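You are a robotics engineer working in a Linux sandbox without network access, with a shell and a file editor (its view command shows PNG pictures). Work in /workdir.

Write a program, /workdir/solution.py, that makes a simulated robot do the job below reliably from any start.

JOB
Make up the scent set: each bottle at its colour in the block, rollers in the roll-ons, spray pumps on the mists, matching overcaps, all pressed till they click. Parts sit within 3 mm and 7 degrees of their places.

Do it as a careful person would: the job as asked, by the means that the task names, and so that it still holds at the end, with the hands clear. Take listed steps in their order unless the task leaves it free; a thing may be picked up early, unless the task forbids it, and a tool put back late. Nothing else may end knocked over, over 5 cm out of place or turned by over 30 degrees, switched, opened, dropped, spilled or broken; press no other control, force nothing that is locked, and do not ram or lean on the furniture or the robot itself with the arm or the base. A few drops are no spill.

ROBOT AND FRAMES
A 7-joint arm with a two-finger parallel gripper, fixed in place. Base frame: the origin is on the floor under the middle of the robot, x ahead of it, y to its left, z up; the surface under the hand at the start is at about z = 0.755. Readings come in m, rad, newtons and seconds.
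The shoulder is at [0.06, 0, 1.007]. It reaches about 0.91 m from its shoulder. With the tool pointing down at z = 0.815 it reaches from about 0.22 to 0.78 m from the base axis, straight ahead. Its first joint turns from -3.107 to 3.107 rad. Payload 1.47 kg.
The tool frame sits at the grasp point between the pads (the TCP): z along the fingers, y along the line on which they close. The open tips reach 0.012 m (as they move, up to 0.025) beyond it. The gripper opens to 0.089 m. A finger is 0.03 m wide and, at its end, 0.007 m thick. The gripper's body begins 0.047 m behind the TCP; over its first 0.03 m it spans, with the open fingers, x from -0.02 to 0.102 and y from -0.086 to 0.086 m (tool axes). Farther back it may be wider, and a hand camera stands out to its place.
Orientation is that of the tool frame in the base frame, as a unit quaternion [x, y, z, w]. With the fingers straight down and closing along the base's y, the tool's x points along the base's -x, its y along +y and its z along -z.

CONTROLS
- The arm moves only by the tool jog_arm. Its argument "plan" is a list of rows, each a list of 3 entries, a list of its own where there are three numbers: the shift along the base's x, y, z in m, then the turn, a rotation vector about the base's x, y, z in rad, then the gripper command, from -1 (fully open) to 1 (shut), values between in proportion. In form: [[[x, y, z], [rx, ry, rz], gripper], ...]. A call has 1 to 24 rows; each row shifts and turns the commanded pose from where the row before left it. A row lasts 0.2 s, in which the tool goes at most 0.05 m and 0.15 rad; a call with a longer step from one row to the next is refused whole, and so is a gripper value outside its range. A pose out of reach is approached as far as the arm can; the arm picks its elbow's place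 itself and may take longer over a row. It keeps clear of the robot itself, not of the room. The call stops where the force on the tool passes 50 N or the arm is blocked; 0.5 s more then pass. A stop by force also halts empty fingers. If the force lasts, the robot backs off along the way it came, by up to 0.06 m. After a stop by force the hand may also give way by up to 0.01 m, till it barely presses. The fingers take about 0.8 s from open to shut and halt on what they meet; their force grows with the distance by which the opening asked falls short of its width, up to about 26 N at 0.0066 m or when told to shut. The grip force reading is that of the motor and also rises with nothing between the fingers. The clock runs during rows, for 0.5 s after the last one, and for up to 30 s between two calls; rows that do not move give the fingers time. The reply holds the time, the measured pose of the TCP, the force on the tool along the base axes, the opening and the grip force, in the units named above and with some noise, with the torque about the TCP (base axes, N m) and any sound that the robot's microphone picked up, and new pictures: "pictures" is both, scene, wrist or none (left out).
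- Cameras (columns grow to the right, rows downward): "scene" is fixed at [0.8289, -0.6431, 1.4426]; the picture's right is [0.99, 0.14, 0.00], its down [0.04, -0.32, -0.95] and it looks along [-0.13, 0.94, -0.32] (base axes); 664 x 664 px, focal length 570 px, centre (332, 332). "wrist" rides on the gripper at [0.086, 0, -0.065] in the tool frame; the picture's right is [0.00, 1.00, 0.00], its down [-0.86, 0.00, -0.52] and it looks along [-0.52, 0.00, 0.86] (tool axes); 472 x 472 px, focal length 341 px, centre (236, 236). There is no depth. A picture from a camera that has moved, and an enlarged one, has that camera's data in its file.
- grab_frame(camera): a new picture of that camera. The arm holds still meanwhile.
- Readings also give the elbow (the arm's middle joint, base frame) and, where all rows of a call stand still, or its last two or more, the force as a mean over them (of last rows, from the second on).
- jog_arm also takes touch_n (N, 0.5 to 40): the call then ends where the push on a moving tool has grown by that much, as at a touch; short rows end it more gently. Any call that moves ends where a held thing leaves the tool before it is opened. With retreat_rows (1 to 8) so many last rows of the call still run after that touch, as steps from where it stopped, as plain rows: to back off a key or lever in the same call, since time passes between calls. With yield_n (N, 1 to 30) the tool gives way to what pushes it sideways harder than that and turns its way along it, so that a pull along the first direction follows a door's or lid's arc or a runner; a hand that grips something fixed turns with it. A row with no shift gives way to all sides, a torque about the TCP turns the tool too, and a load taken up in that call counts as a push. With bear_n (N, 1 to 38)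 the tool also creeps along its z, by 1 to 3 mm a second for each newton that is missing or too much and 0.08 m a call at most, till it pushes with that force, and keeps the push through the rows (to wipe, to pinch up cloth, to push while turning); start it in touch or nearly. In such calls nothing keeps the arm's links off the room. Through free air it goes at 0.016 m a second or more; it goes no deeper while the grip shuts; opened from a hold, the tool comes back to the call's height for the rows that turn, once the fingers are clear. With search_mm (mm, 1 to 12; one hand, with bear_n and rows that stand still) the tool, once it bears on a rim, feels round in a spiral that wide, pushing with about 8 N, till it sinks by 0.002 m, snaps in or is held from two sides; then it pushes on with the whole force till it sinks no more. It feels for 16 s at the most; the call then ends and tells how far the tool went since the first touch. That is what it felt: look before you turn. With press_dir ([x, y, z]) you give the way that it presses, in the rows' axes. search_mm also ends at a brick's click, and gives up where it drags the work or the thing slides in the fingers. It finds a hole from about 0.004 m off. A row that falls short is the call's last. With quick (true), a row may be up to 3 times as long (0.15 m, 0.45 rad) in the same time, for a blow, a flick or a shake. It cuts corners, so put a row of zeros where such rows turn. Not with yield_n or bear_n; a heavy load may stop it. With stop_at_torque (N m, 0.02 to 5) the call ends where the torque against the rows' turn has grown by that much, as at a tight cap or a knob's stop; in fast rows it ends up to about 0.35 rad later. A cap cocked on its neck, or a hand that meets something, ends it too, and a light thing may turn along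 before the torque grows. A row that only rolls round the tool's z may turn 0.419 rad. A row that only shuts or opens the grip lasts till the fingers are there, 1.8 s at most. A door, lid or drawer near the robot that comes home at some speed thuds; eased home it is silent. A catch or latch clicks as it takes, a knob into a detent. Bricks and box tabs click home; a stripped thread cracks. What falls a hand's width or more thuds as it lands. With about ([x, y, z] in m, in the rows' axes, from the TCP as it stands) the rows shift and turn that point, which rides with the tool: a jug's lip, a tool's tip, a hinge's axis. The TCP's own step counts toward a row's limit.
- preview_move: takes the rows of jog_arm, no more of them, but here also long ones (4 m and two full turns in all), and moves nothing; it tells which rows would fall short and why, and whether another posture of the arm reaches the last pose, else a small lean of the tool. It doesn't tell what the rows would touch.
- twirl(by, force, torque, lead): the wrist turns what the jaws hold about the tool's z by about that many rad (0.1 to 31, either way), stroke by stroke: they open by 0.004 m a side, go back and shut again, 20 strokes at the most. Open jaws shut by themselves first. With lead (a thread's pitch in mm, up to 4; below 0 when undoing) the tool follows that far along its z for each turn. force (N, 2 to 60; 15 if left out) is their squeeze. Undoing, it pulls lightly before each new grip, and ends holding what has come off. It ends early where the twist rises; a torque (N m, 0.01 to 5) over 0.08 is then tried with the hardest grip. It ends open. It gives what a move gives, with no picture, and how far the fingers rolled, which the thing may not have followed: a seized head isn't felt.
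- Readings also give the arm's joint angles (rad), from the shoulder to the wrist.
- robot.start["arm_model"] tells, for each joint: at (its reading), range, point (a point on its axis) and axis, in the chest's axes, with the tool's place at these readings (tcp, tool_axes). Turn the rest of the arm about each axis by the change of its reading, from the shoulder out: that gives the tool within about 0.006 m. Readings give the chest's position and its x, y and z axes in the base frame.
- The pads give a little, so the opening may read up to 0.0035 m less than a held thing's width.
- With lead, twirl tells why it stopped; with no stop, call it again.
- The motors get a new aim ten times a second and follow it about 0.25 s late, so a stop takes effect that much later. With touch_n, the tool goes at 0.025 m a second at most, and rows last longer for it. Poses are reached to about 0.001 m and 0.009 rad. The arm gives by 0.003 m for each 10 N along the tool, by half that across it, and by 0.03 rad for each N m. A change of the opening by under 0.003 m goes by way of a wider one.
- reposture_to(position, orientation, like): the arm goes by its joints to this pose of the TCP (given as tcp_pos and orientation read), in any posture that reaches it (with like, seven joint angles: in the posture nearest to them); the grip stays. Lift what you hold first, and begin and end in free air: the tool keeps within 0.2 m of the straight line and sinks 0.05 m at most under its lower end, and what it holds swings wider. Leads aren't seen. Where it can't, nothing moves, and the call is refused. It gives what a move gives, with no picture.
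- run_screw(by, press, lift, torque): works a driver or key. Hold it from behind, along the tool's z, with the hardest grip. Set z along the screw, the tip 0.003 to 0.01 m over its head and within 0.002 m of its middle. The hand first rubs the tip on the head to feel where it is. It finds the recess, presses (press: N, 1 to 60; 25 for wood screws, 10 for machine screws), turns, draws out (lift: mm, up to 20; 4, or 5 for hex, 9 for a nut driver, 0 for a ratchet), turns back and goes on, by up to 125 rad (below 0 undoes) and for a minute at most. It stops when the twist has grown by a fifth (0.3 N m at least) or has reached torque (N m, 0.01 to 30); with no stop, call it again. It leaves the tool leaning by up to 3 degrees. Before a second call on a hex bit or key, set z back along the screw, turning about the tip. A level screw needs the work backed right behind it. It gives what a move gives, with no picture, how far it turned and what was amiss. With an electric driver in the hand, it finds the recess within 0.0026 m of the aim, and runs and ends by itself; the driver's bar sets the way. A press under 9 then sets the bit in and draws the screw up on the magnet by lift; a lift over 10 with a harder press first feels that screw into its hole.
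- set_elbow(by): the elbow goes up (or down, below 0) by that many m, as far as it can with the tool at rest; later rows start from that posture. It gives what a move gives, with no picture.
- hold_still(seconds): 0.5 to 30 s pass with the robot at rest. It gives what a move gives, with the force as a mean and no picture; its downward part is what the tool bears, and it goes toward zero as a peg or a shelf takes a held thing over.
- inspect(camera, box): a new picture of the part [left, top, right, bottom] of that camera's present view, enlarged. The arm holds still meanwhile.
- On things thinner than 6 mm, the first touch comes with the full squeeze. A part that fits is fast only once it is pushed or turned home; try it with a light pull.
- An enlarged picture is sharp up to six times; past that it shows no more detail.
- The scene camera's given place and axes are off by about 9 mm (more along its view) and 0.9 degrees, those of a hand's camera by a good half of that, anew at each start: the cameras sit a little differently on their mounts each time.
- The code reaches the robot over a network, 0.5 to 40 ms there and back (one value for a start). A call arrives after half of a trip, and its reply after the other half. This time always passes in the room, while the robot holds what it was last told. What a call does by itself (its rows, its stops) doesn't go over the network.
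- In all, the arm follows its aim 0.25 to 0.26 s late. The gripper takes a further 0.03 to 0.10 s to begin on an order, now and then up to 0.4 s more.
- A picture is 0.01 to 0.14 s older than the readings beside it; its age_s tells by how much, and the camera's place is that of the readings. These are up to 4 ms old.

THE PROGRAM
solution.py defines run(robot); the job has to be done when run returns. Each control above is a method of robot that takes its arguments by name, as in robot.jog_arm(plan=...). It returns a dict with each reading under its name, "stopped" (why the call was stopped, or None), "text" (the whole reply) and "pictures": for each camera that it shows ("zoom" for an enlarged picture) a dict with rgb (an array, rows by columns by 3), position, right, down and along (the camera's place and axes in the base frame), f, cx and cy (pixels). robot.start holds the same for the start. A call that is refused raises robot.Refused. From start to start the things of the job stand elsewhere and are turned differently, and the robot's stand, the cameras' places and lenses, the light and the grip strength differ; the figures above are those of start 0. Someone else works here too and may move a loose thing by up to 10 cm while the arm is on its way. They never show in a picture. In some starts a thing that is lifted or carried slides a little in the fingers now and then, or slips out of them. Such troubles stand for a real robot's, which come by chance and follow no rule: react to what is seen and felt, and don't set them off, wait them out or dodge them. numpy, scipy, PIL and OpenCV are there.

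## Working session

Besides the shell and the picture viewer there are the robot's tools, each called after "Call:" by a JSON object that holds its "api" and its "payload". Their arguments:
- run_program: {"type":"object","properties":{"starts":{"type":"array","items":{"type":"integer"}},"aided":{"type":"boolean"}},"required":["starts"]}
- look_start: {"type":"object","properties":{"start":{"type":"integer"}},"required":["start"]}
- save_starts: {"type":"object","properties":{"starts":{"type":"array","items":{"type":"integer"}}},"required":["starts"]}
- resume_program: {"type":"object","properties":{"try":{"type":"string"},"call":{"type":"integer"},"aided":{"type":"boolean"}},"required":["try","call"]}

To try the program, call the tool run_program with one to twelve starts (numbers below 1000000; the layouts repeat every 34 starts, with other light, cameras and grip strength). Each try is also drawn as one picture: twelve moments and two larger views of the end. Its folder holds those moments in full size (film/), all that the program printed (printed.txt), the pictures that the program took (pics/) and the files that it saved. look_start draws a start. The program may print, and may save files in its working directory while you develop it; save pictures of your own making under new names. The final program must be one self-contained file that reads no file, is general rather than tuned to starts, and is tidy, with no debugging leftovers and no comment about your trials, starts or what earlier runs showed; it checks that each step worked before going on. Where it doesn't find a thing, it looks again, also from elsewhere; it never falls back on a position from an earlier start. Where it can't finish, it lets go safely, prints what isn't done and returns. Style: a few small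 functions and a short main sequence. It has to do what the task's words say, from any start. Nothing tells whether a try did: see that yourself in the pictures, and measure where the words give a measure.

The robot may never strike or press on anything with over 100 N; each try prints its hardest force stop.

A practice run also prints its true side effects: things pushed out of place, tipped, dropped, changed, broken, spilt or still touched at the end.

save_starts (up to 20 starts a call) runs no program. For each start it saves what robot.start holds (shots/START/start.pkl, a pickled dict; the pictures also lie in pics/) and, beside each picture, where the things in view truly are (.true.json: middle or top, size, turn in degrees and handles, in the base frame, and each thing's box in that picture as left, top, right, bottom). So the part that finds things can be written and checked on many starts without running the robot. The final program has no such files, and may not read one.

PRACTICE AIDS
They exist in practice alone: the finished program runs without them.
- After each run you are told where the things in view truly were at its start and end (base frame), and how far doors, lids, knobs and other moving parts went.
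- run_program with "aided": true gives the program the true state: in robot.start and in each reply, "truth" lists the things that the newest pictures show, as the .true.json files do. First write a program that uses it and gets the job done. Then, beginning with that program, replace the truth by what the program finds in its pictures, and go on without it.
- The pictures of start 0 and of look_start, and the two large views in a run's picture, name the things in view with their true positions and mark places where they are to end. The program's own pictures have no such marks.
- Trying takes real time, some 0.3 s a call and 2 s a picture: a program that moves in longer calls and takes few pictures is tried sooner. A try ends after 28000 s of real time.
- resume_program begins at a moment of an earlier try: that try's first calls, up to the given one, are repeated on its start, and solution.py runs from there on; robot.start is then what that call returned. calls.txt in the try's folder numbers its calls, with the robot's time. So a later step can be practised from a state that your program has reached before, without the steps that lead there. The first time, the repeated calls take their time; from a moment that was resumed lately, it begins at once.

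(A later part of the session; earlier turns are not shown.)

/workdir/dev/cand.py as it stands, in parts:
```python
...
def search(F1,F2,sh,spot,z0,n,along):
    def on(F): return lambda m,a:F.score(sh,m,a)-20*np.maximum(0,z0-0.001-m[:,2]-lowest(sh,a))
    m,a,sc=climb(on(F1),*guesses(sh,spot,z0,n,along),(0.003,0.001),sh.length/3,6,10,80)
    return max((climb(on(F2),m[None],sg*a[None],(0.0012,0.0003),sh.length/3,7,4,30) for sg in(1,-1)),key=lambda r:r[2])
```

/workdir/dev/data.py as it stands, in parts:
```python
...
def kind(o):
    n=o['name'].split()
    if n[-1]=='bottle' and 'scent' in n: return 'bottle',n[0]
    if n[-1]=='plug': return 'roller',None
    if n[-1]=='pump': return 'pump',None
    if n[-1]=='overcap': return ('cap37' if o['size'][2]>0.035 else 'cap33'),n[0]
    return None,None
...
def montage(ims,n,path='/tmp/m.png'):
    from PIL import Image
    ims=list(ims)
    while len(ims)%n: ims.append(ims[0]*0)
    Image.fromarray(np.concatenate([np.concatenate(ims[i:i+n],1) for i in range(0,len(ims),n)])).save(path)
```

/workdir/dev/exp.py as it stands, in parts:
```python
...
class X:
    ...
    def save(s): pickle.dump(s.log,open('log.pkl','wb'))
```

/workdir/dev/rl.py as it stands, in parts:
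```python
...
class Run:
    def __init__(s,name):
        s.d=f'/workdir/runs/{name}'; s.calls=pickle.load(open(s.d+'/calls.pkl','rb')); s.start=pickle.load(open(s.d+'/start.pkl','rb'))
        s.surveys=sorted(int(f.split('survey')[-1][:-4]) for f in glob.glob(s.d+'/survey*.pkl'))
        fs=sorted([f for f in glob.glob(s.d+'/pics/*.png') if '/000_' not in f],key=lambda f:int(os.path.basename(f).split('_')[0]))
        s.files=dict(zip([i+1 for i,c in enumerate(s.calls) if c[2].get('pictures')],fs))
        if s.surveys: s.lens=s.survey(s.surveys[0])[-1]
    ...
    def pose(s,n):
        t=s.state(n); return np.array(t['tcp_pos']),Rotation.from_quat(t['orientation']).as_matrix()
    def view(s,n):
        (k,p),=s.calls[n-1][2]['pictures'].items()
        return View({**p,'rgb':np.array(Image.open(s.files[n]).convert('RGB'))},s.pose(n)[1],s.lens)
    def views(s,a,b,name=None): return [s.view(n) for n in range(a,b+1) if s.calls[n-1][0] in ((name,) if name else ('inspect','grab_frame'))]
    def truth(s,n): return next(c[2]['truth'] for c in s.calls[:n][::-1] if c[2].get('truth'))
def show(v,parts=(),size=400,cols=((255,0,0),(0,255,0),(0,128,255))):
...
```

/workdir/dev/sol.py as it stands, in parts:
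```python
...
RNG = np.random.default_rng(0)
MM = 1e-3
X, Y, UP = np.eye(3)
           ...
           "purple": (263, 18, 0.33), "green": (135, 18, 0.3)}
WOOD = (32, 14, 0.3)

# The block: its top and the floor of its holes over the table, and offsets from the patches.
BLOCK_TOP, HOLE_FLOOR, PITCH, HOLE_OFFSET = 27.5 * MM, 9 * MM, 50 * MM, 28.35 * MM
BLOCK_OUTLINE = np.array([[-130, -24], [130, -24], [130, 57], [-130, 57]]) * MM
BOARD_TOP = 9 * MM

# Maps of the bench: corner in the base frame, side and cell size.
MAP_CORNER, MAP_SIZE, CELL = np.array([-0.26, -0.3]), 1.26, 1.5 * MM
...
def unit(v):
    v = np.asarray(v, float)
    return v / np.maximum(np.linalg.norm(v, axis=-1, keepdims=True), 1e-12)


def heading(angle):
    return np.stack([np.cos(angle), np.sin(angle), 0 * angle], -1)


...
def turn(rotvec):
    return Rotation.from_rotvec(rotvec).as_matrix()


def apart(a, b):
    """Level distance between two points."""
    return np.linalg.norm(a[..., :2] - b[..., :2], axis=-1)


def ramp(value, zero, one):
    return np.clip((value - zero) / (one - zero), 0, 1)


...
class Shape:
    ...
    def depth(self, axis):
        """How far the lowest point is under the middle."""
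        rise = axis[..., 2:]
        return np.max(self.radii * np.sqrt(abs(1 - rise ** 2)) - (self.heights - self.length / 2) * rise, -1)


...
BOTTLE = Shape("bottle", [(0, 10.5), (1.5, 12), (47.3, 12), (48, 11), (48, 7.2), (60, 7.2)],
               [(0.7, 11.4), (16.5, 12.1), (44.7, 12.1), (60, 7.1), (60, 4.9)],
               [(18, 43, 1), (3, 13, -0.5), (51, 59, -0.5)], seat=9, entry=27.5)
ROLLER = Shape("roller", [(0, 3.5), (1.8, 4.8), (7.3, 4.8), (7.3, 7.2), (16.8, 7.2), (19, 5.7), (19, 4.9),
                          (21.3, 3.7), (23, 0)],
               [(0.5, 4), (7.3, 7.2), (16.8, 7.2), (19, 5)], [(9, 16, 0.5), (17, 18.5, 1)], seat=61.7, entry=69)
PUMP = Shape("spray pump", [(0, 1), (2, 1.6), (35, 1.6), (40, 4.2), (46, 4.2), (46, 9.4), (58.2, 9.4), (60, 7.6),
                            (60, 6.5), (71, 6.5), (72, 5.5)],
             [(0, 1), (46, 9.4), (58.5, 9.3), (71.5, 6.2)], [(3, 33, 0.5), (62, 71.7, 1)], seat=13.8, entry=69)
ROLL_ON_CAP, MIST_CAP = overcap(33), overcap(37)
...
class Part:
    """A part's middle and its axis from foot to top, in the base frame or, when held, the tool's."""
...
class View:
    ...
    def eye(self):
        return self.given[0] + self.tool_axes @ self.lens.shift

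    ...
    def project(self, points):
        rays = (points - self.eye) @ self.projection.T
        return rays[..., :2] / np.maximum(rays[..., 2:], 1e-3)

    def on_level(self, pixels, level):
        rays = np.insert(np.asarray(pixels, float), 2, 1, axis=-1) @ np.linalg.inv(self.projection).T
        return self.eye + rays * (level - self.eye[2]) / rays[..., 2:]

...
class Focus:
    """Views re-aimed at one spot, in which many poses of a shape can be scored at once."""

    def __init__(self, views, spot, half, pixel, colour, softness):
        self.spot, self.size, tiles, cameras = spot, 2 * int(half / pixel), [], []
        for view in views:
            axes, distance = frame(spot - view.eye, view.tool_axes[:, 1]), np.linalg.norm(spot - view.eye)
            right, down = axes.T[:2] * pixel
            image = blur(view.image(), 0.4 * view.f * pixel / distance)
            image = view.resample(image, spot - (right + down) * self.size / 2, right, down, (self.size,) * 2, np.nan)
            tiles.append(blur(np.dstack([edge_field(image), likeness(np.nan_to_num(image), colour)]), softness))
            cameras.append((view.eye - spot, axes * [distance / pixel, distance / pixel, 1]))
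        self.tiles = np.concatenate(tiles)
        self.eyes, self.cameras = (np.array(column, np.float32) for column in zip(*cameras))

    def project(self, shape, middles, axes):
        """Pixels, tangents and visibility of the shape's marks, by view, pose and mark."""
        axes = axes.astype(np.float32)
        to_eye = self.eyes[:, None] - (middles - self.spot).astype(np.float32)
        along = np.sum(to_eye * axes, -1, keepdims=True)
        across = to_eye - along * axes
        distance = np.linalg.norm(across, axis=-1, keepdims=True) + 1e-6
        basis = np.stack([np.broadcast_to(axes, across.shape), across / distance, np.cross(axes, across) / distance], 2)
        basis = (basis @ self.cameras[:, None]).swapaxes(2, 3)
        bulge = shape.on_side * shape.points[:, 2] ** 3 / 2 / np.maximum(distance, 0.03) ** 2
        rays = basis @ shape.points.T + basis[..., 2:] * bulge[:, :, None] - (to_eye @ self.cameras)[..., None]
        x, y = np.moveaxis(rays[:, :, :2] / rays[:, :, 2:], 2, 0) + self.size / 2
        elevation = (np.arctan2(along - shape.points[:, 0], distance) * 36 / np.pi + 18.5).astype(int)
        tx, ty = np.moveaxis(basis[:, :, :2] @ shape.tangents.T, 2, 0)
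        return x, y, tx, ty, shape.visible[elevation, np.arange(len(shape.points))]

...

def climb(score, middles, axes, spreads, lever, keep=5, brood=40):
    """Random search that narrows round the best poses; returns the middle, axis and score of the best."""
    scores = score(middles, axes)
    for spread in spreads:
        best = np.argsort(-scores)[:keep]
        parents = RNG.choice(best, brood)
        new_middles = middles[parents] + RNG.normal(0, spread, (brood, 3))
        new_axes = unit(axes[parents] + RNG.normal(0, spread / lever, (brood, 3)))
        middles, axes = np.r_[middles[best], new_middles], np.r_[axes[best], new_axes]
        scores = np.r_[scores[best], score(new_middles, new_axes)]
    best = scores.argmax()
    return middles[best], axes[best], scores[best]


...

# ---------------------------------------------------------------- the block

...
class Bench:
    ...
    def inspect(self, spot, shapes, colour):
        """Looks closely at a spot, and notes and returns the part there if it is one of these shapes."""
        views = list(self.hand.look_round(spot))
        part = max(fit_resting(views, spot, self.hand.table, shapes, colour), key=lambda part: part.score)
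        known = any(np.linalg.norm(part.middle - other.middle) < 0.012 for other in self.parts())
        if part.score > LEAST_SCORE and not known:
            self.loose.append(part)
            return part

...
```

```bash
cd /workdir; python - <<'EOF'
import re,numpy as np
L=[l for l in open('runs/011_start27/log.txt') if ' held ' in l]
A=[]
for l in L:
    m=re.search(r'shift \[(.*?)\] ang (\S+) .* d\[(.*?)\] tilt (\d+)',l)
    if m: A.append([*map(float,m[1].split()),float(m[2]),*map(float,m[3].split()),float(m[4])])
    else: print(l)
A=np.array(A[4:]); np.set_printoptions(precision=2,suppress=True)
print(len(A)); print(A.mean(0)); print(A.std(0)); print(A.min(0)); print(A.max(0))
T=A[:,:3]-A[:,4:7]; print('true-prior',T.mean(0),T.std(0),T.min(0),T.max(0))
EOF
cd dev; python - <<'EOF'
from rl import *
r=Run('011_start1')
for n in (361,362,383,384,426,427,958,967):
    c=r.calls[n-1]; print(n,c[0],{k:v for k,v in c[1].items() if k!='plan'},c[2]['text'][:520].replace('\n',' | '),'\n')
EOF
```

```text
[235 326s]    jog_arm {'bear_n': 8} heard None | stopped in row 5: it sank and bears again, or is held from two sides;  | F [-0.3  0.8  1.1] z 813.7

[257 364s]    jog_arm {'bear_n': 8} heard None | stopped in row 5: it sank and bears again, or is held from two sides;  | F [1.1 0.6 1.4] z 816.2

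415
[ 0.07 -0.33 -0.02  0.42 -0.55 -1.38  0.99 90.51]
[0.55 0.91 0.77 0.27 0.65 1.   0.79 0.55]
[-1.6 -2.8 -2.9  0.  -2.2 -3.6 -1.  89. ]
[ 1.   1.2  1.4  2.   1.3  0.   2.1 91. ]
true-prior [ 0.62  1.05 -1.01] [0.37 0.45 0.54] [-0.6 -0.5 -3.5] [1.6 2.6 0.9]
361 jog_arm {'touch_n': 3} clock: 461.2 | tcp_pos: [0.3171, 0.4757, 0.8137] | orientation: [0.866, 0.499, 0.006, -0.002] | ft_force: [-0.3, 0.9, -0.1] | wrist_torque: [-0.01, 0.01, 0.03] | gripper_width: 0.0237 | grasp_force: 28.1 | joint angles: [1.045, 0.424, 0.033, 1.95, -0.026, 0.756, 0.049] | elbow: [0.144, 0.1452, 1.25] | joints allow a turn about the tool's z of: [3.665, -3.665] | chest position: [0.0, -0.0, 1.0069] | chest axes: [[1.0, 0.0, 0.0], [0.0, 1.0, 0.0], [0.0, 0.0, 1.0]] | stopped in row 2: the force on the tool changed by as much as was asked; the 

362 jog_arm {'bear_n': 8, 'search_mm': 4, 'press_dir': [0, 0, -1]} clock: 478.3 | tcp_pos: [0.3157, 0.4728, 0.8135] | orientation: [0.85, 0.527, 0.012, -0.004] | ft_force: [0.5, 4.1, 11.1] | mean force: [-0.38, 0.35, 7.6] | wrist_torque: [0.09, 0.01, -0.02] | gripper_width: 0.0237 | grasp_force: 27.3 | joint angles: [1.014, 0.41, 0.065, 1.979, -0.044, 0.73, -0.003] | elbow: [0.1446, 0.1421, 1.2566] | joints allow a turn about the tool's z of: [3.665, -3.665] | the tool went since the first touch: [-0.0016, -0.0035, -0.0003] | chest position: [-0.0001, -0.0001, 1.0069] | chest axes: [[1.0, 0.0, 0.0001], [0. 

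383 jog_arm {'touch_n': 3} clock: 511.7 | tcp_pos: [0.2325, 0.5982, 0.8139] | orientation: [0.793, 0.609, 0.005, -0.001] | ft_force: [-0.5, -0.5, 0.5] | wrist_torque: [-0.04, 0.02, 0.0] | gripper_width: 0.0232 | grasp_force: 27.7 | joint angles: [1.258, 0.674, 0.042, 1.541, -0.037, 0.918, 0.002] | elbow: [0.1263, 0.2138, 1.203] | joints allow a turn about the tool's z of: [3.491, -3.491] | chest position: [0.0, -0.0, 1.0069] | chest axes: [[1.0, 0.0, 0.0], [0.0, 1.0, 0.0], [0.0, 0.0, 1.0]] | stopped in row 1: the force on the tool changed by as much as was asked; t 

384 jog_arm {'bear_n': 8, 'search_mm': 4, 'press_dir': [0, 0, -1]} clock: 519.7 | tcp_pos: [0.2322, 0.5959, 0.8138] | orientation: [0.791, 0.611, 0.01, -0.012] | ft_force: [-0.6, -1.9, 1.2] | mean force: [-0.54, -1.9, 7.29] | wrist_torque: [-0.07, 0.02, -0.01] | gripper_width: 0.0232 | grasp_force: 28.3 | joint angles: [1.241, 0.651, 0.058, 1.583, -0.037, 0.876, -0.009] | elbow: [0.129, 0.2079, 1.2075] | joints allow a turn about the tool's z of: [3.491, -3.491] | the tool went since the first touch: [-0.0002, -0.0025, 0.0001] | chest position: [0.0, -0.0, 1.0069] | chest axes: [[1.0, 0.0, 0.0], [0.0, 1.0, 

426 jog_arm {'touch_n': 3} clock: 602.2 | tcp_pos: [0.3462, 0.4245, 0.8171] | orientation: [0.598, 0.776, 0.123, -0.159] | ft_force: [-0.4, 0.4, 1.1] | wrist_torque: [-0.01, 0.01, -0.06] | gripper_width: 0.0237 | grasp_force: 27.7 | joint angles: [0.897, 0.265, 0.019, 2.253, 0.733, 0.476, -1.548] | elbow: [0.137, 0.099, 1.275] | joints allow a turn about the tool's z of: [4.712, -1.571] | chest position: [0.0, -0.0, 1.0069] | chest axes: [[1.0, 0.0, 0.0], [0.0, 1.0, 0.0], [0.0, 0.0, 1.0]] | stopped in row 2: the force on the tool changed by as much as was asked; th 

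427 jog_arm {'bear_n': 8, 'search_mm': 4, 'press_dir': [0, 0, -1]} clock: 608.9 | tcp_pos: [0.3463, 0.4267, 0.8171] | orientation: [0.597, 0.776, 0.121, -0.16] | ft_force: [-0.8, 0.3, 0.5] | mean force: [-1.58, -0.18, 7.69] | wrist_torque: [0.01, 0.01, 0.04] | gripper_width: 0.0232 | grasp_force: 27.9 | joint angles: [0.888, 0.271, 0.03, 2.244, 0.723, 0.482, -1.538] | elbow: [0.1402, 0.0977, 1.2743] | joints allow a turn about the tool's z of: [4.712, -2.793] | the tool went since the first touch: [-0.0003, 0.0019, 0.0002] | chest position: [0.0, -0.0, 1.0069] | chest axes: [[1.0, 0.0, 0.0], [0.0, 1.0, 0.0 

958 jog_arm {'bear_n': 18, 'search_mm': 4, 'press_dir': [0, 0, -1]} clock: 1288.0 | tcp_pos: [0.2358, 0.6007, 0.8077] | orientation: [0.793, 0.609, 0.007, 0.005] | ft_force: [-0.4, -0.7, 0.2] | mean force: [-0.54, -2.09, 4.87] | wrist_torque: [0.0, 0.04, -0.02] | gripper_width: 0.0141 | grasp_force: 28.2 | joint angles: [1.272, 0.698, 0.023, 1.518, -0.038, 0.922, 0.005] | elbow: [0.1257, 0.2205, 1.1985] | joints allow a turn about the tool's z of: [3.491, -3.491] | the tool went since the first touch: [-0.0001, -0.0005, -0.0067] | chest position: [0.0, -0.0, 1.0069] | chest axes: [[1.0, 0.0, 0.0], [0.0, 1.0 

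967 jog_arm {'bear_n': 18, 'search_mm': 4, 'press_dir': [0, 0, -1]} clock: 1309.1 | tcp_pos: [0.232, 0.5983, 0.8084] | orientation: [0.792, 0.609, 0.032, -0.024] | ft_force: [-0.4, 0.3, 2.0] | mean force: [-0.1, -1.07, 7.01] | wrist_torque: [0.01, 0.05, -0.02] | gripper_width: 0.0141 | grasp_force: 28.2 | joint angles: [1.272, 0.635, 0.023, 1.641, -0.017, 0.784, -0.009] | elbow: [0.1223, 0.2086, 1.2121] | joints allow a turn about the tool's z of: [3.491, -3.491] | the tool went since the first touch: [-0.0049, -0.0047, -0.0072] | chest position: [0.0, -0.0, 1.0069] | chest axes: [[1.0, 0.0, 0.0], [0.0, 1.0 
```

```bash
cd /workdir/dev; python - <<'EOF'
s=open('sol.py').read()
i=s.index("def climb("); j=s.index("# ---------------------------------------------------------------- the block")
new='''def climb(score, middles, axes, spreads, lever, keep, brood=16):
    """Improves each of the best few poses by ever smaller random steps. Returns middles, axes and scores."""
    scores = np.concatenate([score(middles[n:n + 500], axes[n:n + 500]) for n in range(0, len(axes), 500)])
    best = np.argsort(-scores)[:keep]
    middles, axes, scores = middles[best], axes[best], scores[best]
    for spread in spreads:
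        steps = RNG.normal(0, spread, (2, brood, *axes.shape)) * RNG.uniform(0.2, 1.3, (brood, len(axes), 1))
        new_middles, new_axes = middles + steps[0], unit(axes + steps[1] / lever)
        new_scores = score(new_middles.reshape(-1, 3), new_axes.reshape(-1, 3)).reshape(brood, -1)
        best = np.r_[scores[None], new_scores].argmax(0), np.arange(len(axes))
        middles, axes, scores = (np.r_[old[None], new][best] for old, new in
                                 ((middles, new_middles), (axes, new_axes), (scores, new_scores)))
    order = np.argsort(-scores)
    return middles[order], axes[order], scores[order]


def resting_poses(shape, spot, table):
    """Random ways for the shape to stand, lie or lean over the spot."""
    count = int(1.2e5 * shape.length)
    lean = RNG.normal(0, 0.3, count) * (RNG.random(count) < 0.4)
    tilt = RNG.choice([0, np.pi], count, p=[0.8, 0.2]), np.pi / 2 + lean
    tilt = np.where(RNG.random(count) < 0.15, *tilt)[:, None]
    axes = heading(RNG.uniform(0, 2 * np.pi, count)) * np.sin(tilt) + UP * np.cos(tilt)
    middles = spot + RNG.normal(0, 4 * MM, (count, 3)) + axes * RNG.uniform(-0.45, 0.3, (count, 1)) * shape.length
    middles[:, 2] = table + RNG.choice([0, BOARD_TOP, BLOCK_TOP], count, p=[0.5, 0.42, 0.08]) + shape.depth(axes)
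    return middles, axes


def fit_resting(views, spot, table, shapes, colour):
    """The best pose of each shape at the spot."""
    rough = Focus(views, spot, 0.075, 0.7 * MM, colour, 2.0)
    for shape in shapes:
        def on(focus):
            return lambda m, a: focus.score(shape, m, a) - 20 * np.maximum(0, table - 2 * MM + shape.depth(a) - m[:, 2])
        lever = shape.length / 3
        middles, axes, _ = climb(on(rough), *resting_poses(shape, spot, table), np.geomspace(2.5, 1, 5) * MM, lever, 40, 10)
        middles, axes, _ = climb(on(rough), np.r_[middles, middles], np.r_[axes, -axes], [0.8 * MM] * 4, lever, 12)
        sharp = on(Focus(views, middles[0], 0.055, 0.3 * MM, colour, 1.0))
        middles, axes, _ = climb(sharp, middles, axes, np.geomspace(0.8, 0.3, 5) * MM, lever, 8)
        middles, axes, scores = climb(sharp, middles, axes, np.geomspace(0.4, 0.07, 10) * MM, lever, 2, 24)
        if axes[0, 2] > 0.98:
            middles, axes, _ = climb(sharp, middles[:1], UP[None], np.geomspace(0.4, 0.07, 6) * MM, np.inf, 1, 24)
        yield Part(shape, colour, middles[0], axes[0], scores[0])


def fit_in_place(view, part):
    """The best score of a part in one view, within about a millimetre of where it should be."""
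    focus = Focus([view], part.middle, 0.045, 0.3 * MM, part.colour, 1.2)
    def score(middles, axes):
        return focus.score(part.shape, middles, axes) - 0.03 * np.sum((middles - part.middle) ** 2, 1) / MM ** 2
    return climb(score, part.middle[None], part.axis[None], [0.5 * MM] * 4, np.inf, 1, 40)[2][0]


def fit_held(view, part, closing):
    """Where a part that may have slid is between pads that close along the given direction."""
    sight, in_plane, lever = unit(part.middle - view.eye), np.eye(3) - np.outer(closing, closing), part.shape.length / 3
    def on(pixel):
        focus = Focus([view], part.middle, 0.05, pixel, part.colour or SHADED, 1.5, 0.85 * part.shape.radii.max())
        def score(middles, axes):
            off = middles - part.middle
            astray = (off @ closing / MM) ** 2 + (axes @ closing / 0.03) ** 2
            slid = np.linalg.norm(off * [2, 2, 1], axis=1) / (10 * MM) + np.linalg.norm(axes - part.axis, axis=1) / 0.3
            return focus.score(part.shape, middles, axes) - 0.03 * astray - 0.05 * slid
        return score
    spread = RNG.random((2500, 1))
    middles = part.middle + spread * RNG.normal(0, 8 * MM, (2500, 3)) @ in_plane
    axes = unit(part.axis + spread * RNG.normal(0, 0.2, (2500, 3)) @ in_plane)
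    middles, axes, _ = climb(on(0.5 * MM), middles, axes, np.geomspace(1.2, 0.4, 5) * MM, lever, 20)
    sharp = on(0.2 * MM)
    middles, axes, scores = climb(sharp, middles, axes, np.geomspace(0.6, 0.07, 12) * MM, lever, 6, 24)
    unmoved = climb(sharp, part.middle[None], part.axis[None], [0.25 * MM] * 3, lever, 1, 40)[2]
    return replace(part, middle=middles[0], axis=axes[0], score=scores[0]), unmoved[0]


'''
s=s[:i]+new+s[j:]
s=s.replace("WOOD = (32, 14, 0.3)\n","WOOD, SHADED = (32, 14, 0.3), (0, 1, 2)\n")
s=s.replace('''    def __init__(self, views, spot, half, pixel, colour, softness):
        self.spot, self.size, tiles, cameras = spot, 2 * int(half / pixel), [], []
''','''    def __init__(self, views, spot, half, pixel, colour, softness, gap=np.inf):
        self.spot, self.size, self.gap, tiles, cameras = spot, 2 * int(half / pixel), gap, [], []
''')
s=s.replace('''        return x, y, tx, ty, shape.visible[elevation, np.arange(len(shape.points))]''','''        visible = shape.visible & (abs(shape.points[:, 2]) < self.gap)
        return x, y, tx, ty, visible[elevation, np.arange(len(shape.points))]''')
open('sol.py','w').write(s)
EOF
cat > t21.py <<'EOF'
from rl import *
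import re,sys,time
from data import kind
r=Run('011_start1'); SH={'bottle':BOTTLE,'roller':ROLLER,'pump':PUMP,'cap33':ROLL_ON_CAP,'cap37':MIST_CAP}
cases=[]
for l in open(r.d+'/log.txt'):
    m=re.match(r'\[(\d+) \S+ fit \[(.*?)\] -> \S+ +(\S+) .* sc (\S+)',l)
    if m: cases.append((int(m[1]),np.array(m[2].split(),float)*MM,None if m[3]=='None' else m[3],float(m[4])))
seen=[]
for n,spot,col,old in cases[int(sys.argv[1])::2]:
    t=r.truth(n); o=min(t,key=lambda o:apart(np.array(o['centre']),spot)); k=kind(o)[0]
    true=k and kind(o)[1]==col and apart(np.array(o['centre']),spot)<SH[k].length/2+0.004
    if sum(apart(spot,s)<0.01 for s in seen)>=(3 if true else 1): continue
    seen.append(spot); t0=time.time()
    ps=list(fit_resting(r.views(n-5,n),spot,0.755,[BOTTLE,MIST_CAP if col in('blue','purple') else ROLL_ON_CAP] if col else [ROLLER,PUMP],col)); p=max(ps,key=lambda p:p.score)
    if true: print(n,'TRUE',k,o['tilt'],'->',p.shape.name[:6],'%.0f'%np.degrees(np.arccos(p.axis[2])),(p.middle-o['centre'])*1e3,'old',old,'new %.2f'%p.score,'t %.1f'%(time.time()-t0))
    elif p.score>0.54: print(n,'false',spot*1e3,p.shape.name[:6],'%.0f'%np.degrees(np.arccos(p.axis[2])),'old',old,'new %.2f'%p.score)
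EOF
(OMP_NUM_THREADS=1 python t21.py 0 > /tmp/a.txt 2>&1 & OMP_NUM_THREADS=1 python t21.py 1 >/tmp/b.txt 2>&1; wait); cat /tmp/a.txt /tmp/b.txt | sort -n
```

```text
81 TRUE cap33 0 -> overca 0 [ 0.6 -1.   0.9] old 0.82 new 0.82 t 1.4
93 TRUE bottle 0 -> bottle 0 [ 1.  -1.2  1. ] old 0.72 new 0.73 t 1.4
99 TRUE cap37 0 -> overca 0 [-0.  -0.9  0.4] old 0.74 new 0.74 t 1.4
111 TRUE bottle 0 -> bottle 0 [ 0.  -1.6  0.6] old 0.76 new 0.76 t 1.4
117 TRUE cap33 0 -> overca 0 [ 0.2 -0.8  0.4] old 0.98 new 0.98 t 1.3
129 TRUE bottle 0 -> bottle 0 [ 0.5 -1.2  0.4] old 0.74 new 0.75 t 1.3
135 TRUE cap37 0 -> overca 0 [ 0.8 -0.8  1. ] old 0.77 new 0.77 t 1.3
147 TRUE bottle 0 -> bottle 0 [ 1.1 -0.6  1.2] old 0.78 new 0.78 t 1.3
153 TRUE cap33 0 -> overca 0 [ 0.4 -0.8  0.2] old 0.73 new 0.74 t 1.5
165 TRUE bottle 0 -> bottle 0 [ 0.4 -1.3  0.8] old 0.71 new 0.71 t 1.3
171 TRUE pump 90 -> spray  90 [ 0.4 -1.5  0.8] old 0.5 new 0.85 t 1.2
177 TRUE roller 0 -> roller 0 [-0.  -1.   0.4] old 0.72 new 0.72 t 1.2
183 TRUE roller 0 -> roller 0 [ 0.6 -0.6  0.4] old 0.72 new 0.72 t 1.2
189 TRUE roller 0 -> roller 0 [ 0.1 -0.8  0.2] old 0.71 new 0.72 t 1.1
201 false [487. 480. 777.] roller 136 old 0.53 new 0.57
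219 TRUE pump 0 -> spray  0 [ 0.6 -0.7 -0.1] old 0.64 new 0.68 t 1.3
339 false [784. 303. 768.] spray  84 old 0.51 new 0.54
579 TRUE pump 90 -> spray  90 [ 0.3 -1.4  0.6] old 0.5 new 0.84 t 1.1
591 TRUE roller 90 -> roller 24 [3.2 1.3 3. ] old 0.62 new 0.62 t 1.2
791 TRUE pump 90 -> spray  90 [ 0.2 -1.3  1. ] old 0.5 new 0.83 t 1.2
809 false [448. 510. 768.] roller 154 old 0.49 new 0.55
821 false [445. 528. 768.] roller 164 old 0.43 new 0.55
991 TRUE roller 0 -> roller 0 [ 0.8 -1.1  0.5] old 0.75 new 0.75 t 1.2
1041 false [221.5 405.  766.5] roller 161 old 0.73 new 0.58
1091 false [221.5 405.  766.5] roller 158 old 0.72 new 0.58
1242 false [181.  451.5 766.5] roller 0 old 0.71 new 0.71
1594 false [209.5 417.  766.5] roller 158 old 0.72 new 0.58
1645 false [209.5 417.  766.5] roller 0 old 0.7 new 0.70
1709 TRUE roller 90 -> roller 17 [8.6 6.8 2.4] old 0.53 new 0.54 t 1.1
1788 TRUE pump 90 -> spray  89 [ 0.2 -1.2  0.8] old 0.51 new 0.83 t 1.1
1806 false [445. 507. 768.] roller 156 old 0.55 new 0.55
1818 TRUE roller 90 -> roller 16 [-1.8 -2.9  3. ] old 0.54 new 0.56 t 1.4
1959 false [437.7 521.9 767. ] roller 159 old 0.56 new 0.57
2084 TRUE pump 90 -> spray  89 [ 0.4 -1.3  0.7] old 0.53 new 0.84 t 1.2
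2114 TRUE roller 90 -> roller 17 [-1.8 -2.9  3. ] old 0.47 new 0.55 t 1.4
2349 false [487. 480. 777.] roller 145 old 0.56 new 0.56
2367 TRUE roller 90 -> roller 13 [-2.6 -2.5  3.2] old 0.47 new 0.54 t 1.2
2602 TRUE pump 90 -> spray  90 [ 0.4 -1.2  0.6] old 0.84 new 0.84 t 1.2
2620 TRUE roller 90 -> roller 18 [-2.1 -2.9  2.8] old 0.56 new 0.56 t 1.1
2747 false [259.  382.5 762.2] roller 90 old 0.53 new 0.71
```

```bash
cd /workdir/dev; cat > t22.py <<'EOF'
from rl import *
r=Run('011_start1'); ims=[]
for n in (591,1818,2367,2747):
    vs=r.views(n-5,n); c=vs[1].on_level([236,236],0.765); o=min([o for o in r.truth(n) if 'plug' in o['name']],key=lambda o:apart(np.array(o['centre']),c)); m=np.array(o['centre'])+[.0004,-.001,.0005]
    f=Focus(vs,m,0.055,0.3*MM,None,1.0); ax=heading(np.radians(np.arange(0,360,5.)))
    mm,aa,ss=climb(lambda a,b:f.score(ROLLER,a,b),np.tile(m,(72,1)),ax,np.geomspace(.5,.07,12)*MM,0.008,4)
    p=Part(ROLLER,None,mm[0],aa[0],ss[0]); q,=fit_resting(vs,m,0.755,[ROLLER],None)
    print(n,o['tilt'],(p.middle-m)*1e3,p.axis*100,round(p.score,2),'|',(q.middle-m)*1e3,q.axis*100,round(q.score,2))
    for v in vs:
        im=show(v,[p,q],1416); x,y=((v.project(m)+.5)*3).astype(int); ims.append(cv2.getRectSubPix(im,(300,300),(float(x),float(y))))
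montage(ims,6)
EOF
python t22.py
```

```text
591 90 [ 0.7 -0.1  0.9] [73.4 67.9 -1.7] 0.66 | [2.7 2.3 2.4] [-39.8  -1.2  91.7] 0.62
1818 90 [ 0.1 -0.7  0.7] [-86.9 -49.5   0.3] 0.65 | [-2.2 -1.8  2.5] [ 0.2 27.2 96.2] 0.56
2367 90 [ 0.1 -0.7  0.8] [-86.7 -49.8   0.4] 0.62 | [-2.4 -1.9  2.1] [ 4.8 47.9 87.6] 0.55
2747 90 [-0.4 -0.9  0.5] [-20.6 -97.8   0.6] 0.71 | [-0.6 -3.3  3. ] [16.9 24.4 95.5] 0.55
```

View /tmp/m.png

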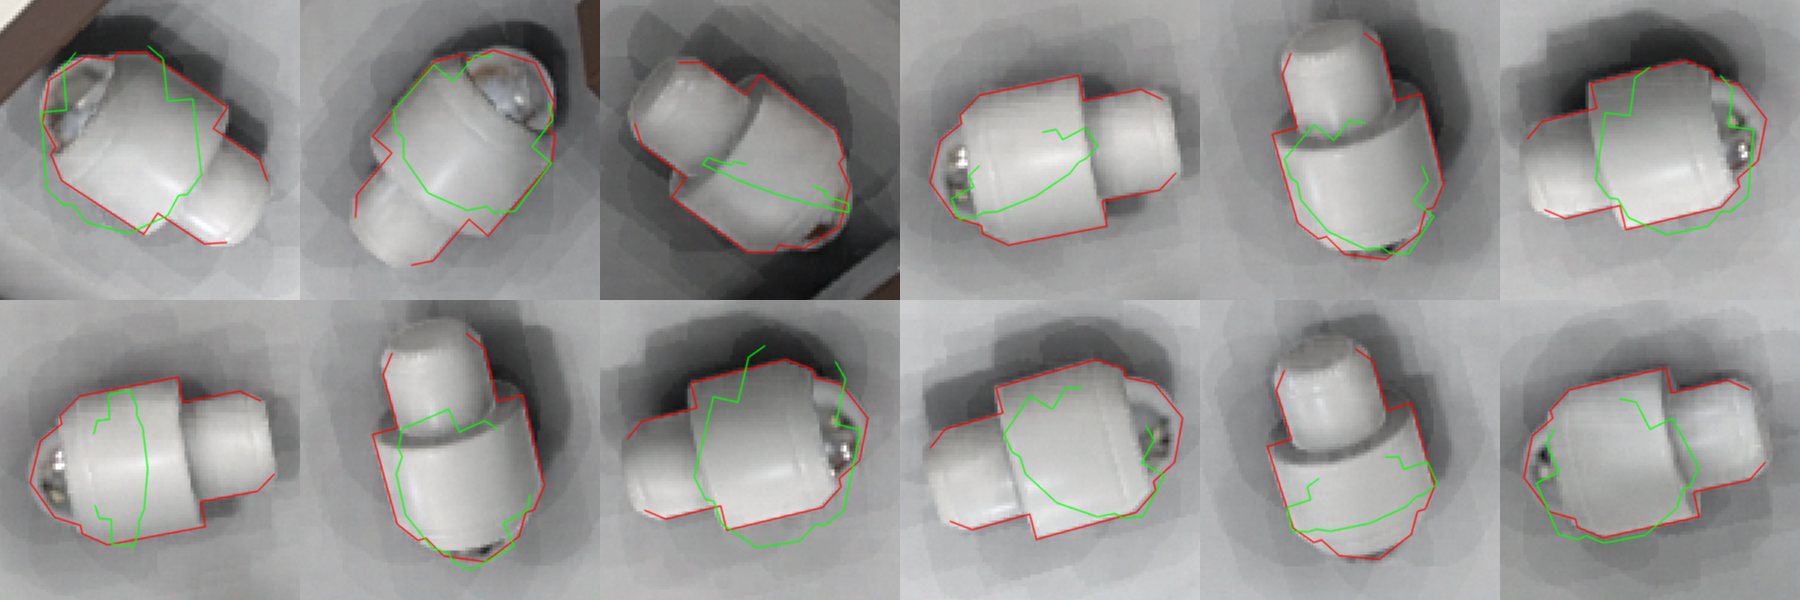

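```bash
cd /workdir/dev; python - <<'EOF'
s=open('sol.py').read()
i=s.index("def resting_poses("); j=s.index("def fit_in_place(")
new='''def resting_poses(shape, spot, table, lying):
    """Random ways for the shape to lie or lean over the spot, or else to stand on either end."""
    count = int(1e5 * shape.length) + 1000 if lying else 1000
    lean = RNG.normal(0, 0.3, count) * (RNG.random(count) < 0.4)
    tilt = (np.pi / 2 + lean if lying else RNG.choice([0, np.pi], count, p=[0.7, 0.3]))[:, None]
    axes = heading(RNG.uniform(0, 2 * np.pi, count)) * np.sin(tilt) + UP * np.cos(tilt)
    middles = spot + RNG.normal(0, 4 * MM, (count, 3)) + axes * RNG.uniform(-0.45, 0.3, (count, 1)) * shape.length
    middles[:, 2] = table + RNG.choice(LEVELS, count, p=[0.5, 0.42, 0.08]) + shape.depth(axes)
    return middles, axes


def fit_resting(views, spot, table, shape, colour):
    """The best lying and the best standing pose of a shape at the spot."""
    def on(place, half, pixel, softness):
        focus = Focus(views, place, half, pixel, colour, softness)
        def score(middles, axes):
            gap = middles[:, 2] - shape.depth(axes) - table
            afloat = ramp(abs(gap[:, None] - LEVELS).min(1), 2.5 * MM, 7 * MM)
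            return focus.score(shape, middles, axes) - 20 * np.maximum(0, -2 * MM - gap) - 0.05 * afloat
        return score
    rough, lever = on(spot, 0.025 + 0.7 * shape.length, shape.radii.max() / 18, 1.8), shape.length / 3
    for lying, keep in ((True, 40), (False, 12)):
        poses = climb(rough, *resting_poses(shape, spot, table, lying), np.geomspace(2, 0.8, 5) * MM, lever, keep, 10)
        poses = climb(rough, np.r_[poses[0], poses[0]], np.r_[poses[1], -poses[1]], [0.7 * MM] * 3, lever, keep // 3)
        sharp = on(poses[0][0], 0.02 + shape.length / 2, 0.25 * MM, 1.0)
        poses = climb(sharp, *poses[:2], np.geomspace(0.8, 0.3, 5) * MM, lever, keep // 4)
        middles, axes, scores = climb(sharp, *poses[:2], np.geomspace(0.4, 0.07, 9) * MM, lever, 2, 20)
        if axes[0, 2] > 0.98:
            middles, axes, _ = climb(sharp, middles[:1], UP[None], np.geomspace(0.4, 0.07, 6) * MM, np.inf, 1, 20)
        yield Part(shape, colour, middles[0], axes[0], scores[0])


'''
s=s[:i]+new+s[j:]
s=s.replace("BOARD_TOP = 9 * MM\n","BOARD_TOP = 9 * MM\nLEVELS = np.array([0, BOARD_TOP, BLOCK_TOP])\n")
s=s.replace("part = max(fit_resting(views, spot, self.hand.table, shapes, colour), key=lambda part: part.score)","fits = [part for shape in shapes for part in fit_resting(views, spot, self.hand.table, shape, colour)]\n        part = max(fits, key=lambda part: part.score)")
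open('sol.py','w').write(s)
s=open('t21.py').read()
s=s.replace("ps=list(fit_resting(r.views(n-5,n),spot,0.755,[BOTTLE,MIST_CAP if col in('blue','purple') else ROLL_ON_CAP] if col else [ROLLER,PUMP],col));","ps=[p for sh in ([BOTTLE,MIST_CAP if col in('blue','purple') else ROLL_ON_CAP] if col else [ROLLER,PUMP]) for p in fit_resting(r.views(n-5,n),spot,0.755,sh,col)];").replace("'t %.1f'","np.array([q.score*100 for q in ps]).round(),'t %.1f'").replace("p.score>0.54","p.score>0.5").replace("'new %.2f'%p.score)","'new %.2f'%p.score,'dist %.0f'%(1e3*apart(np.array(o['centre']),p.middle)))")
open('t21.py','w').write(s)
EOF
(OMP_NUM_THREADS=1 python t21.py 0 > /tmp/a.txt 2>&1 & OMP_NUM_THREADS=1 python t21.py 1 >/tmp/b.txt 2>&1; wait); cat /tmp/a.txt /tmp/b.txt | sort -n
```

```text
81 TRUE cap33 0 -> overca 0 [ 0.6 -1.1  0.8] old 0.82 new 0.81 [35. 38. 49. 81.] t 2.5
93 TRUE bottle 0 -> bottle 0 [ 1.  -1.2  1. ] old 0.72 new 0.73 [30. 73. 27. 59.] t 2.4
99 TRUE cap37 0 -> overca 0 [ 0.  -0.9  0.4] old 0.74 new 0.73 [39. 45. 43. 73.] t 1.9
111 TRUE bottle 0 -> bottle 0 [ 0.  -1.7  0.6] old 0.76 new 0.76 [37. 76. 24. 64.] t 1.9
117 TRUE cap33 0 -> overca 0 [ 0.2 -0.8  0.3] old 0.98 new 0.97 [40. 48. 54. 97.] t 1.8
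129 TRUE bottle 0 -> bottle 0 [ 0.4 -1.2  0.4] old 0.74 new 0.74 [31. 74. 40. 56.] t 1.9
135 TRUE cap37 0 -> overca 0 [ 0.8 -0.8  0.9] old 0.77 new 0.75 [36. 41. 45. 75.] t 2.2
147 TRUE bottle 0 -> bottle 0 [ 1.1 -0.6  1.1] old 0.78 new 0.79 [26. 79. 32. 55.] t 1.9
153 TRUE cap33 0 -> overca 0 [ 0.4 -0.7  0.4] old 0.73 new 0.73 [37. 35. 48. 73.] t 1.9
165 TRUE bottle 0 -> bottle 0 [ 0.4 -1.3  0.7] old 0.71 new 0.71 [20. 71. 26. 64.] t 1.8
171 TRUE pump 90 -> spray  90 [ 0.3 -1.4  0.8] old 0.5 new 0.86 [48. 49. 86. 39.] t 1.8
177 TRUE roller 0 -> roller 0 [ 0.  -1.1  0.4] old 0.72 new 0.73 [73. 73. 45. 48.] t 1.8
183 TRUE roller 0 -> roller 0 [ 0.6 -0.5  0.2] old 0.72 new 0.73 [73. 73. 42. 47.] t 1.8
189 TRUE roller 0 -> roller 0 [ 0.1 -0.8  0.1] old 0.71 new 0.73 [73. 73. 48. 46.] t 1.8
201 false [487. 480. 777.] roller 138 old 0.53 new 0.56 dist 113
207 false [454. 513. 768.] roller 137 old 0.43 new 0.52 dist 126
219 TRUE pump 0 -> spray  0 [ 0.6 -0.7 -0.1] old 0.64 new 0.69 [33. 26. 40. 69.] t 1.8
237 false [229. 537. 768.] roller 16 old 0.45 new 0.51 dist 54
243 false [679. 324. 768.] roller 151 old 0.45 new 0.51 dist 135
249 false [280. 456. 798.] roller 15 old 0.52 new 0.52 dist 62
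255 false [193. 585. 798.] roller 71 old 0.44 new 0.51 dist 79
267 false [214. 558. 768.] spray  97 old 0.43 new 0.51 dist 83
327 false [856. 351. 798.] spray  84 old 0.52 new 0.51 dist 266
339 false [784. 303. 768.] spray  84 old 0.51 new 0.53 dist 174
579 TRUE pump 90 -> spray  90 [ 0.3 -1.4  0.7] old 0.5 new 0.85 [45. 53. 85. 39.] t 1.9
591 TRUE roller 90 -> roller 92 [ 1.1 -1.1  1.3] old 0.62 new 0.68 [68. 59. 46. 43.] t 1.9
621 false [229. 528. 768.] spray  97 old 0.5 new 0.53 dist 49
627 false [679. 324. 768.] roller 162 old 0.46 new 0.50 dist 135
663 false [298. 429. 768.] spray  98 old 0.49 new 0.51 dist 51
791 TRUE pump 90 -> spray  90 [ 0.2 -1.3  1. ] old 0.5 new 0.83 [49. 50. 83. 39.] t 1.8
809 false [448. 510. 768.] roller 153 old 0.49 new 0.53 dist 126
821 false [445. 528. 768.] roller 150 old 0.43 new 0.56 dist 135
857 false [289. 441. 768.] roller 18 old 0.49 new 0.50 dist 44
905 false [115. 786. 768.] roller 145 old 0.45 new 0.50 dist 219
991 TRUE roller 0 -> roller 0 [ 0.8 -1.2  0.3] old 0.75 new 0.76 [76. 76. 45. 47.] t 1.9
1041 false [221.5 405.  766.5] roller 21 old 0.73 new 0.59 dist 2
1091 false [221.5 405.  766.5] roller 15 old 0.72 new 0.62 dist 2
1242 false [181.  451.5 766.5] roller 0 old 0.71 new 0.72 dist 1
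1594 false [209.5 417.  766.5] roller 0 old 0.72 new 0.73 dist 2
1645 false [209.5 417.  766.5] roller 155 old 0.7 new 0.56 dist 3
1709 TRUE roller 90 -> roller 157 [8.2 6.6 2. ] old 0.53 new 0.53 [53. 53. 42. 43.] t 1.8
1788 TRUE pump 90 -> spray  89 [ 0.2 -1.2  0.9] old 0.51 new 0.84 [47. 48. 84. 37.] t 1.7
1806 false [445. 507. 768.] roller 156 old 0.55 new 0.53 dist 124
1818 TRUE roller 90 -> roller 90 [ 0.5 -1.7  1. ] old 0.54 new 0.66 [66. 54. 42. 44.] t 1.9
1959 false [437.7 521.9 767. ] roller 152 old 0.56 new 0.56 dist 133
2084 TRUE pump 90 -> spray  90 [ 0.4 -1.3  0.7] old 0.53 new 0.85 [47. 52. 85. 39.] t 2.0
2114 TRUE roller 90 -> roller 90 [ 0.4 -1.7  0.9] old 0.47 new 0.66 [66. 54. 43. 44.] t 1.8
2156 false [280. 447. 798.] roller 16 old 0.48 new 0.52 dist 43
2198 false [868. 321. 830.] spray  80 old 0.52 new 0.51 dist 305
2222 false [784. 303. 768.] spray  84 old 0.52 new 0.53 dist 222
2228 false [847. 342. 830.] spray  78 old 0.53 new 0.51 dist 304
2349 false [487. 480. 777.] roller 137 old 0.56 new 0.55 dist 112
2367 TRUE roller 90 -> roller 90 [ 0.5 -1.7  1.2] old 0.47 new 0.63 [63. 56. 44. 44.] t 1.9
2385 false [199. 570. 798.] roller 74 old 0.44 new 0.51 dist 46
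2602 TRUE pump 90 -> spray  90 [ 0.4 -1.2  0.7] old 0.84 new 0.85 [51. 51. 85. 38.] t 1.9
2620 TRUE roller 90 -> roller 89 [ 0.3 -1.7  0.7] old 0.56 new 0.64 [64. 55. 41. 44.] t 1.9
2747 false [259.  382.5 762.2] roller 89 old 0.53 new 0.72 dist 2
```

```bash
cd /workdir/dev; cat > t23.py <<'EOF'
from rl import *
import re,sys,time
r=Run('011_start1'); cases=[]; first=False
for l in open(r.d+'/log.txt'):
    if 'picked' in l: first=True
    m=re.match(r'\[(\d+) \S+  held (\S+) +(\S+) \[(.*?)\] ax (\d+) .* shift \[(.*?)\]',l)
    if m and first: cases.append((int(m[1]),BOTTLE if m[2]=='bottle' else ROLLER,None if m[3]=='None' else m[3],(np.array(m[4].split(),float)-np.array(m[6].split(),float))*MM)); first=False
print(len(cases))
ims=[]
for n,sh,col,mid in cases[3:13][int(sys.argv[1])::2]:
    v=r.view(n); pos,ax=r.pose(n); side=np.cross(ax[:,1],UP); out=[]
    for dz,dx,da in((0,0,0),(3,0,0),(6,0,0),(0,3,0),(0,-3,0),(0,0,8),(3,2,-10)):
        p=Part(sh,col,mid+dz*MM*UP+dx*MM*side,turn(np.radians(da)*ax[:,1])@UP)
        q,u=fit_held(v,p,ax[:,1]); d=q.middle-mid
        out.append('%4.1f %4.1f %3.0f g%3.0f'%(d[2]*1e3,d@side*1e3,np.degrees(q.axis@side),100*(q.score-u)))
        if dz==dx==da==0: ims.append(show(v,[p,q],944)[250:750,222:722]); s0=q.score
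    print(n,sh.name[:3],'%.2f'%s0,' | '.join(out))
montage(ims,5,f'/tmp/m{sys.argv[1]}.png')
EOF
(OMP_NUM_THREADS=1 python t23.py 0 > /tmp/a.txt 2>&1 & OMP_NUM_THREADS=1 python t23.py 1 >/tmp/b.txt 2>&1; wait); cat /tmp/a.txt /tmp/b.txt | sort -n; python -c "
from PIL import Image
Image.open('/tmp/m1.png').resize((1750,350)).save('/tmp/m.png')"
```

```text
23
23
424 bot 0.55  0.6 -0.0  -0 g  1 |  1.4 -0.3  -1 g  7 |  1.5 -0.3  -1 g 28 |  1.2 -0.2  -1 g 24 |  1.3 -0.3  -1 g 16 |  1.1 -0.2  -1 g 35 |  1.5 -0.4  -1 g 12
445 bot 0.66 -0.8  0.6  -1 g  1 | -0.7  0.5  -1 g 39 | -0.7  0.5  -1 g 45 | -2.4  1.9   0 g 27 | -0.7  0.5  -1 g 32 | -0.7  0.5  -1 g 38 | -0.9  0.7  -1 g 25
466 rol 0.30  0.2  0.1  -1 g  0 |  0.0  0.4  -2 g 23 |  1.3 -0.4  -6 g 25 | -1.4  1.7  -2 g 25 |  1.8 -1.0  -5 g 19 |  0.1  0.1  -1 g  4 |  0.7  0.2  -6 g 31
955 rol 0.27  1.1 -0.1  -5 g  2 |  1.4 -0.5  -5 g 21 |  1.1 -0.2  -5 g 29 |  0.2  0.7  -5 g 17 | -5.2 -2.7  -2 g 14 |  1.2 -0.3  -5 g 12 |  0.9  0.5 -11 g 25
1005 rol 0.26  0.4  1.1  -1 g  1 |  1.9  0.0  -5 g  4 |  2.2 -0.3  -5 g 21 | -1.0  2.4  -2 g  2 | -2.8 -4.2   0 g 14 |  1.3  0.6  -5 g  7 |  1.4  0.6  -6 g 15
1055 rol 0.25  0.6 -0.2  -5 g  1 |  1.3 -0.9  -5 g 17 |  1.1 -0.7  -5 g 23 | -1.5  1.3  -2 g 16 |  1.6 -1.2  -5 g 14 |  0.3  0.1  -5 g  3 |  1.0  0.0 -10 g 23
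1105 rol 0.23  0.5 -0.8  -5 g  3 |  0.4 -0.8  -5 g 19 |  1.1 -1.4  -5 g 28 | -0.8  0.5  -5 g 17 |  1.0 -1.4  -5 g 14 |  0.5 -0.8  -5 g  3 |  0.1 -0.1 -10 g 24
1155 rol 0.29  0.2  0.1  -2 g  0 |  1.3 -0.5  -6 g 25 |  1.5 -0.7  -5 g 27 | -1.6  1.9  -2 g 23 |  2.3 -1.5  -5 g 30 |  0.2  0.2  -3 g  1 |  0.8  0.1  -6 g 31
1205 rol 0.28  1.0 -0.5  -6 g  2 |  1.2 -0.7  -6 g 21 |  1.3 -0.7  -6 g 31 | -1.0  1.1  -2 g 17 |  1.2 -0.6  -6 g 26 |  1.2 -0.6  -6 g  7 |  0.4  0.2  -6 g 28
1256 rol 0.25 -0.3 -0.2  -5 g  1 |  0.4 -0.8  -5 g 18 |  0.3 -0.7  -5 g 30 | -0.6  0.1  -5 g 17 |  1.1 -1.6  -5 g 11 | -0.0 -0.4  -5 g  8 |  0.5 -0.4 -10 g 27
```

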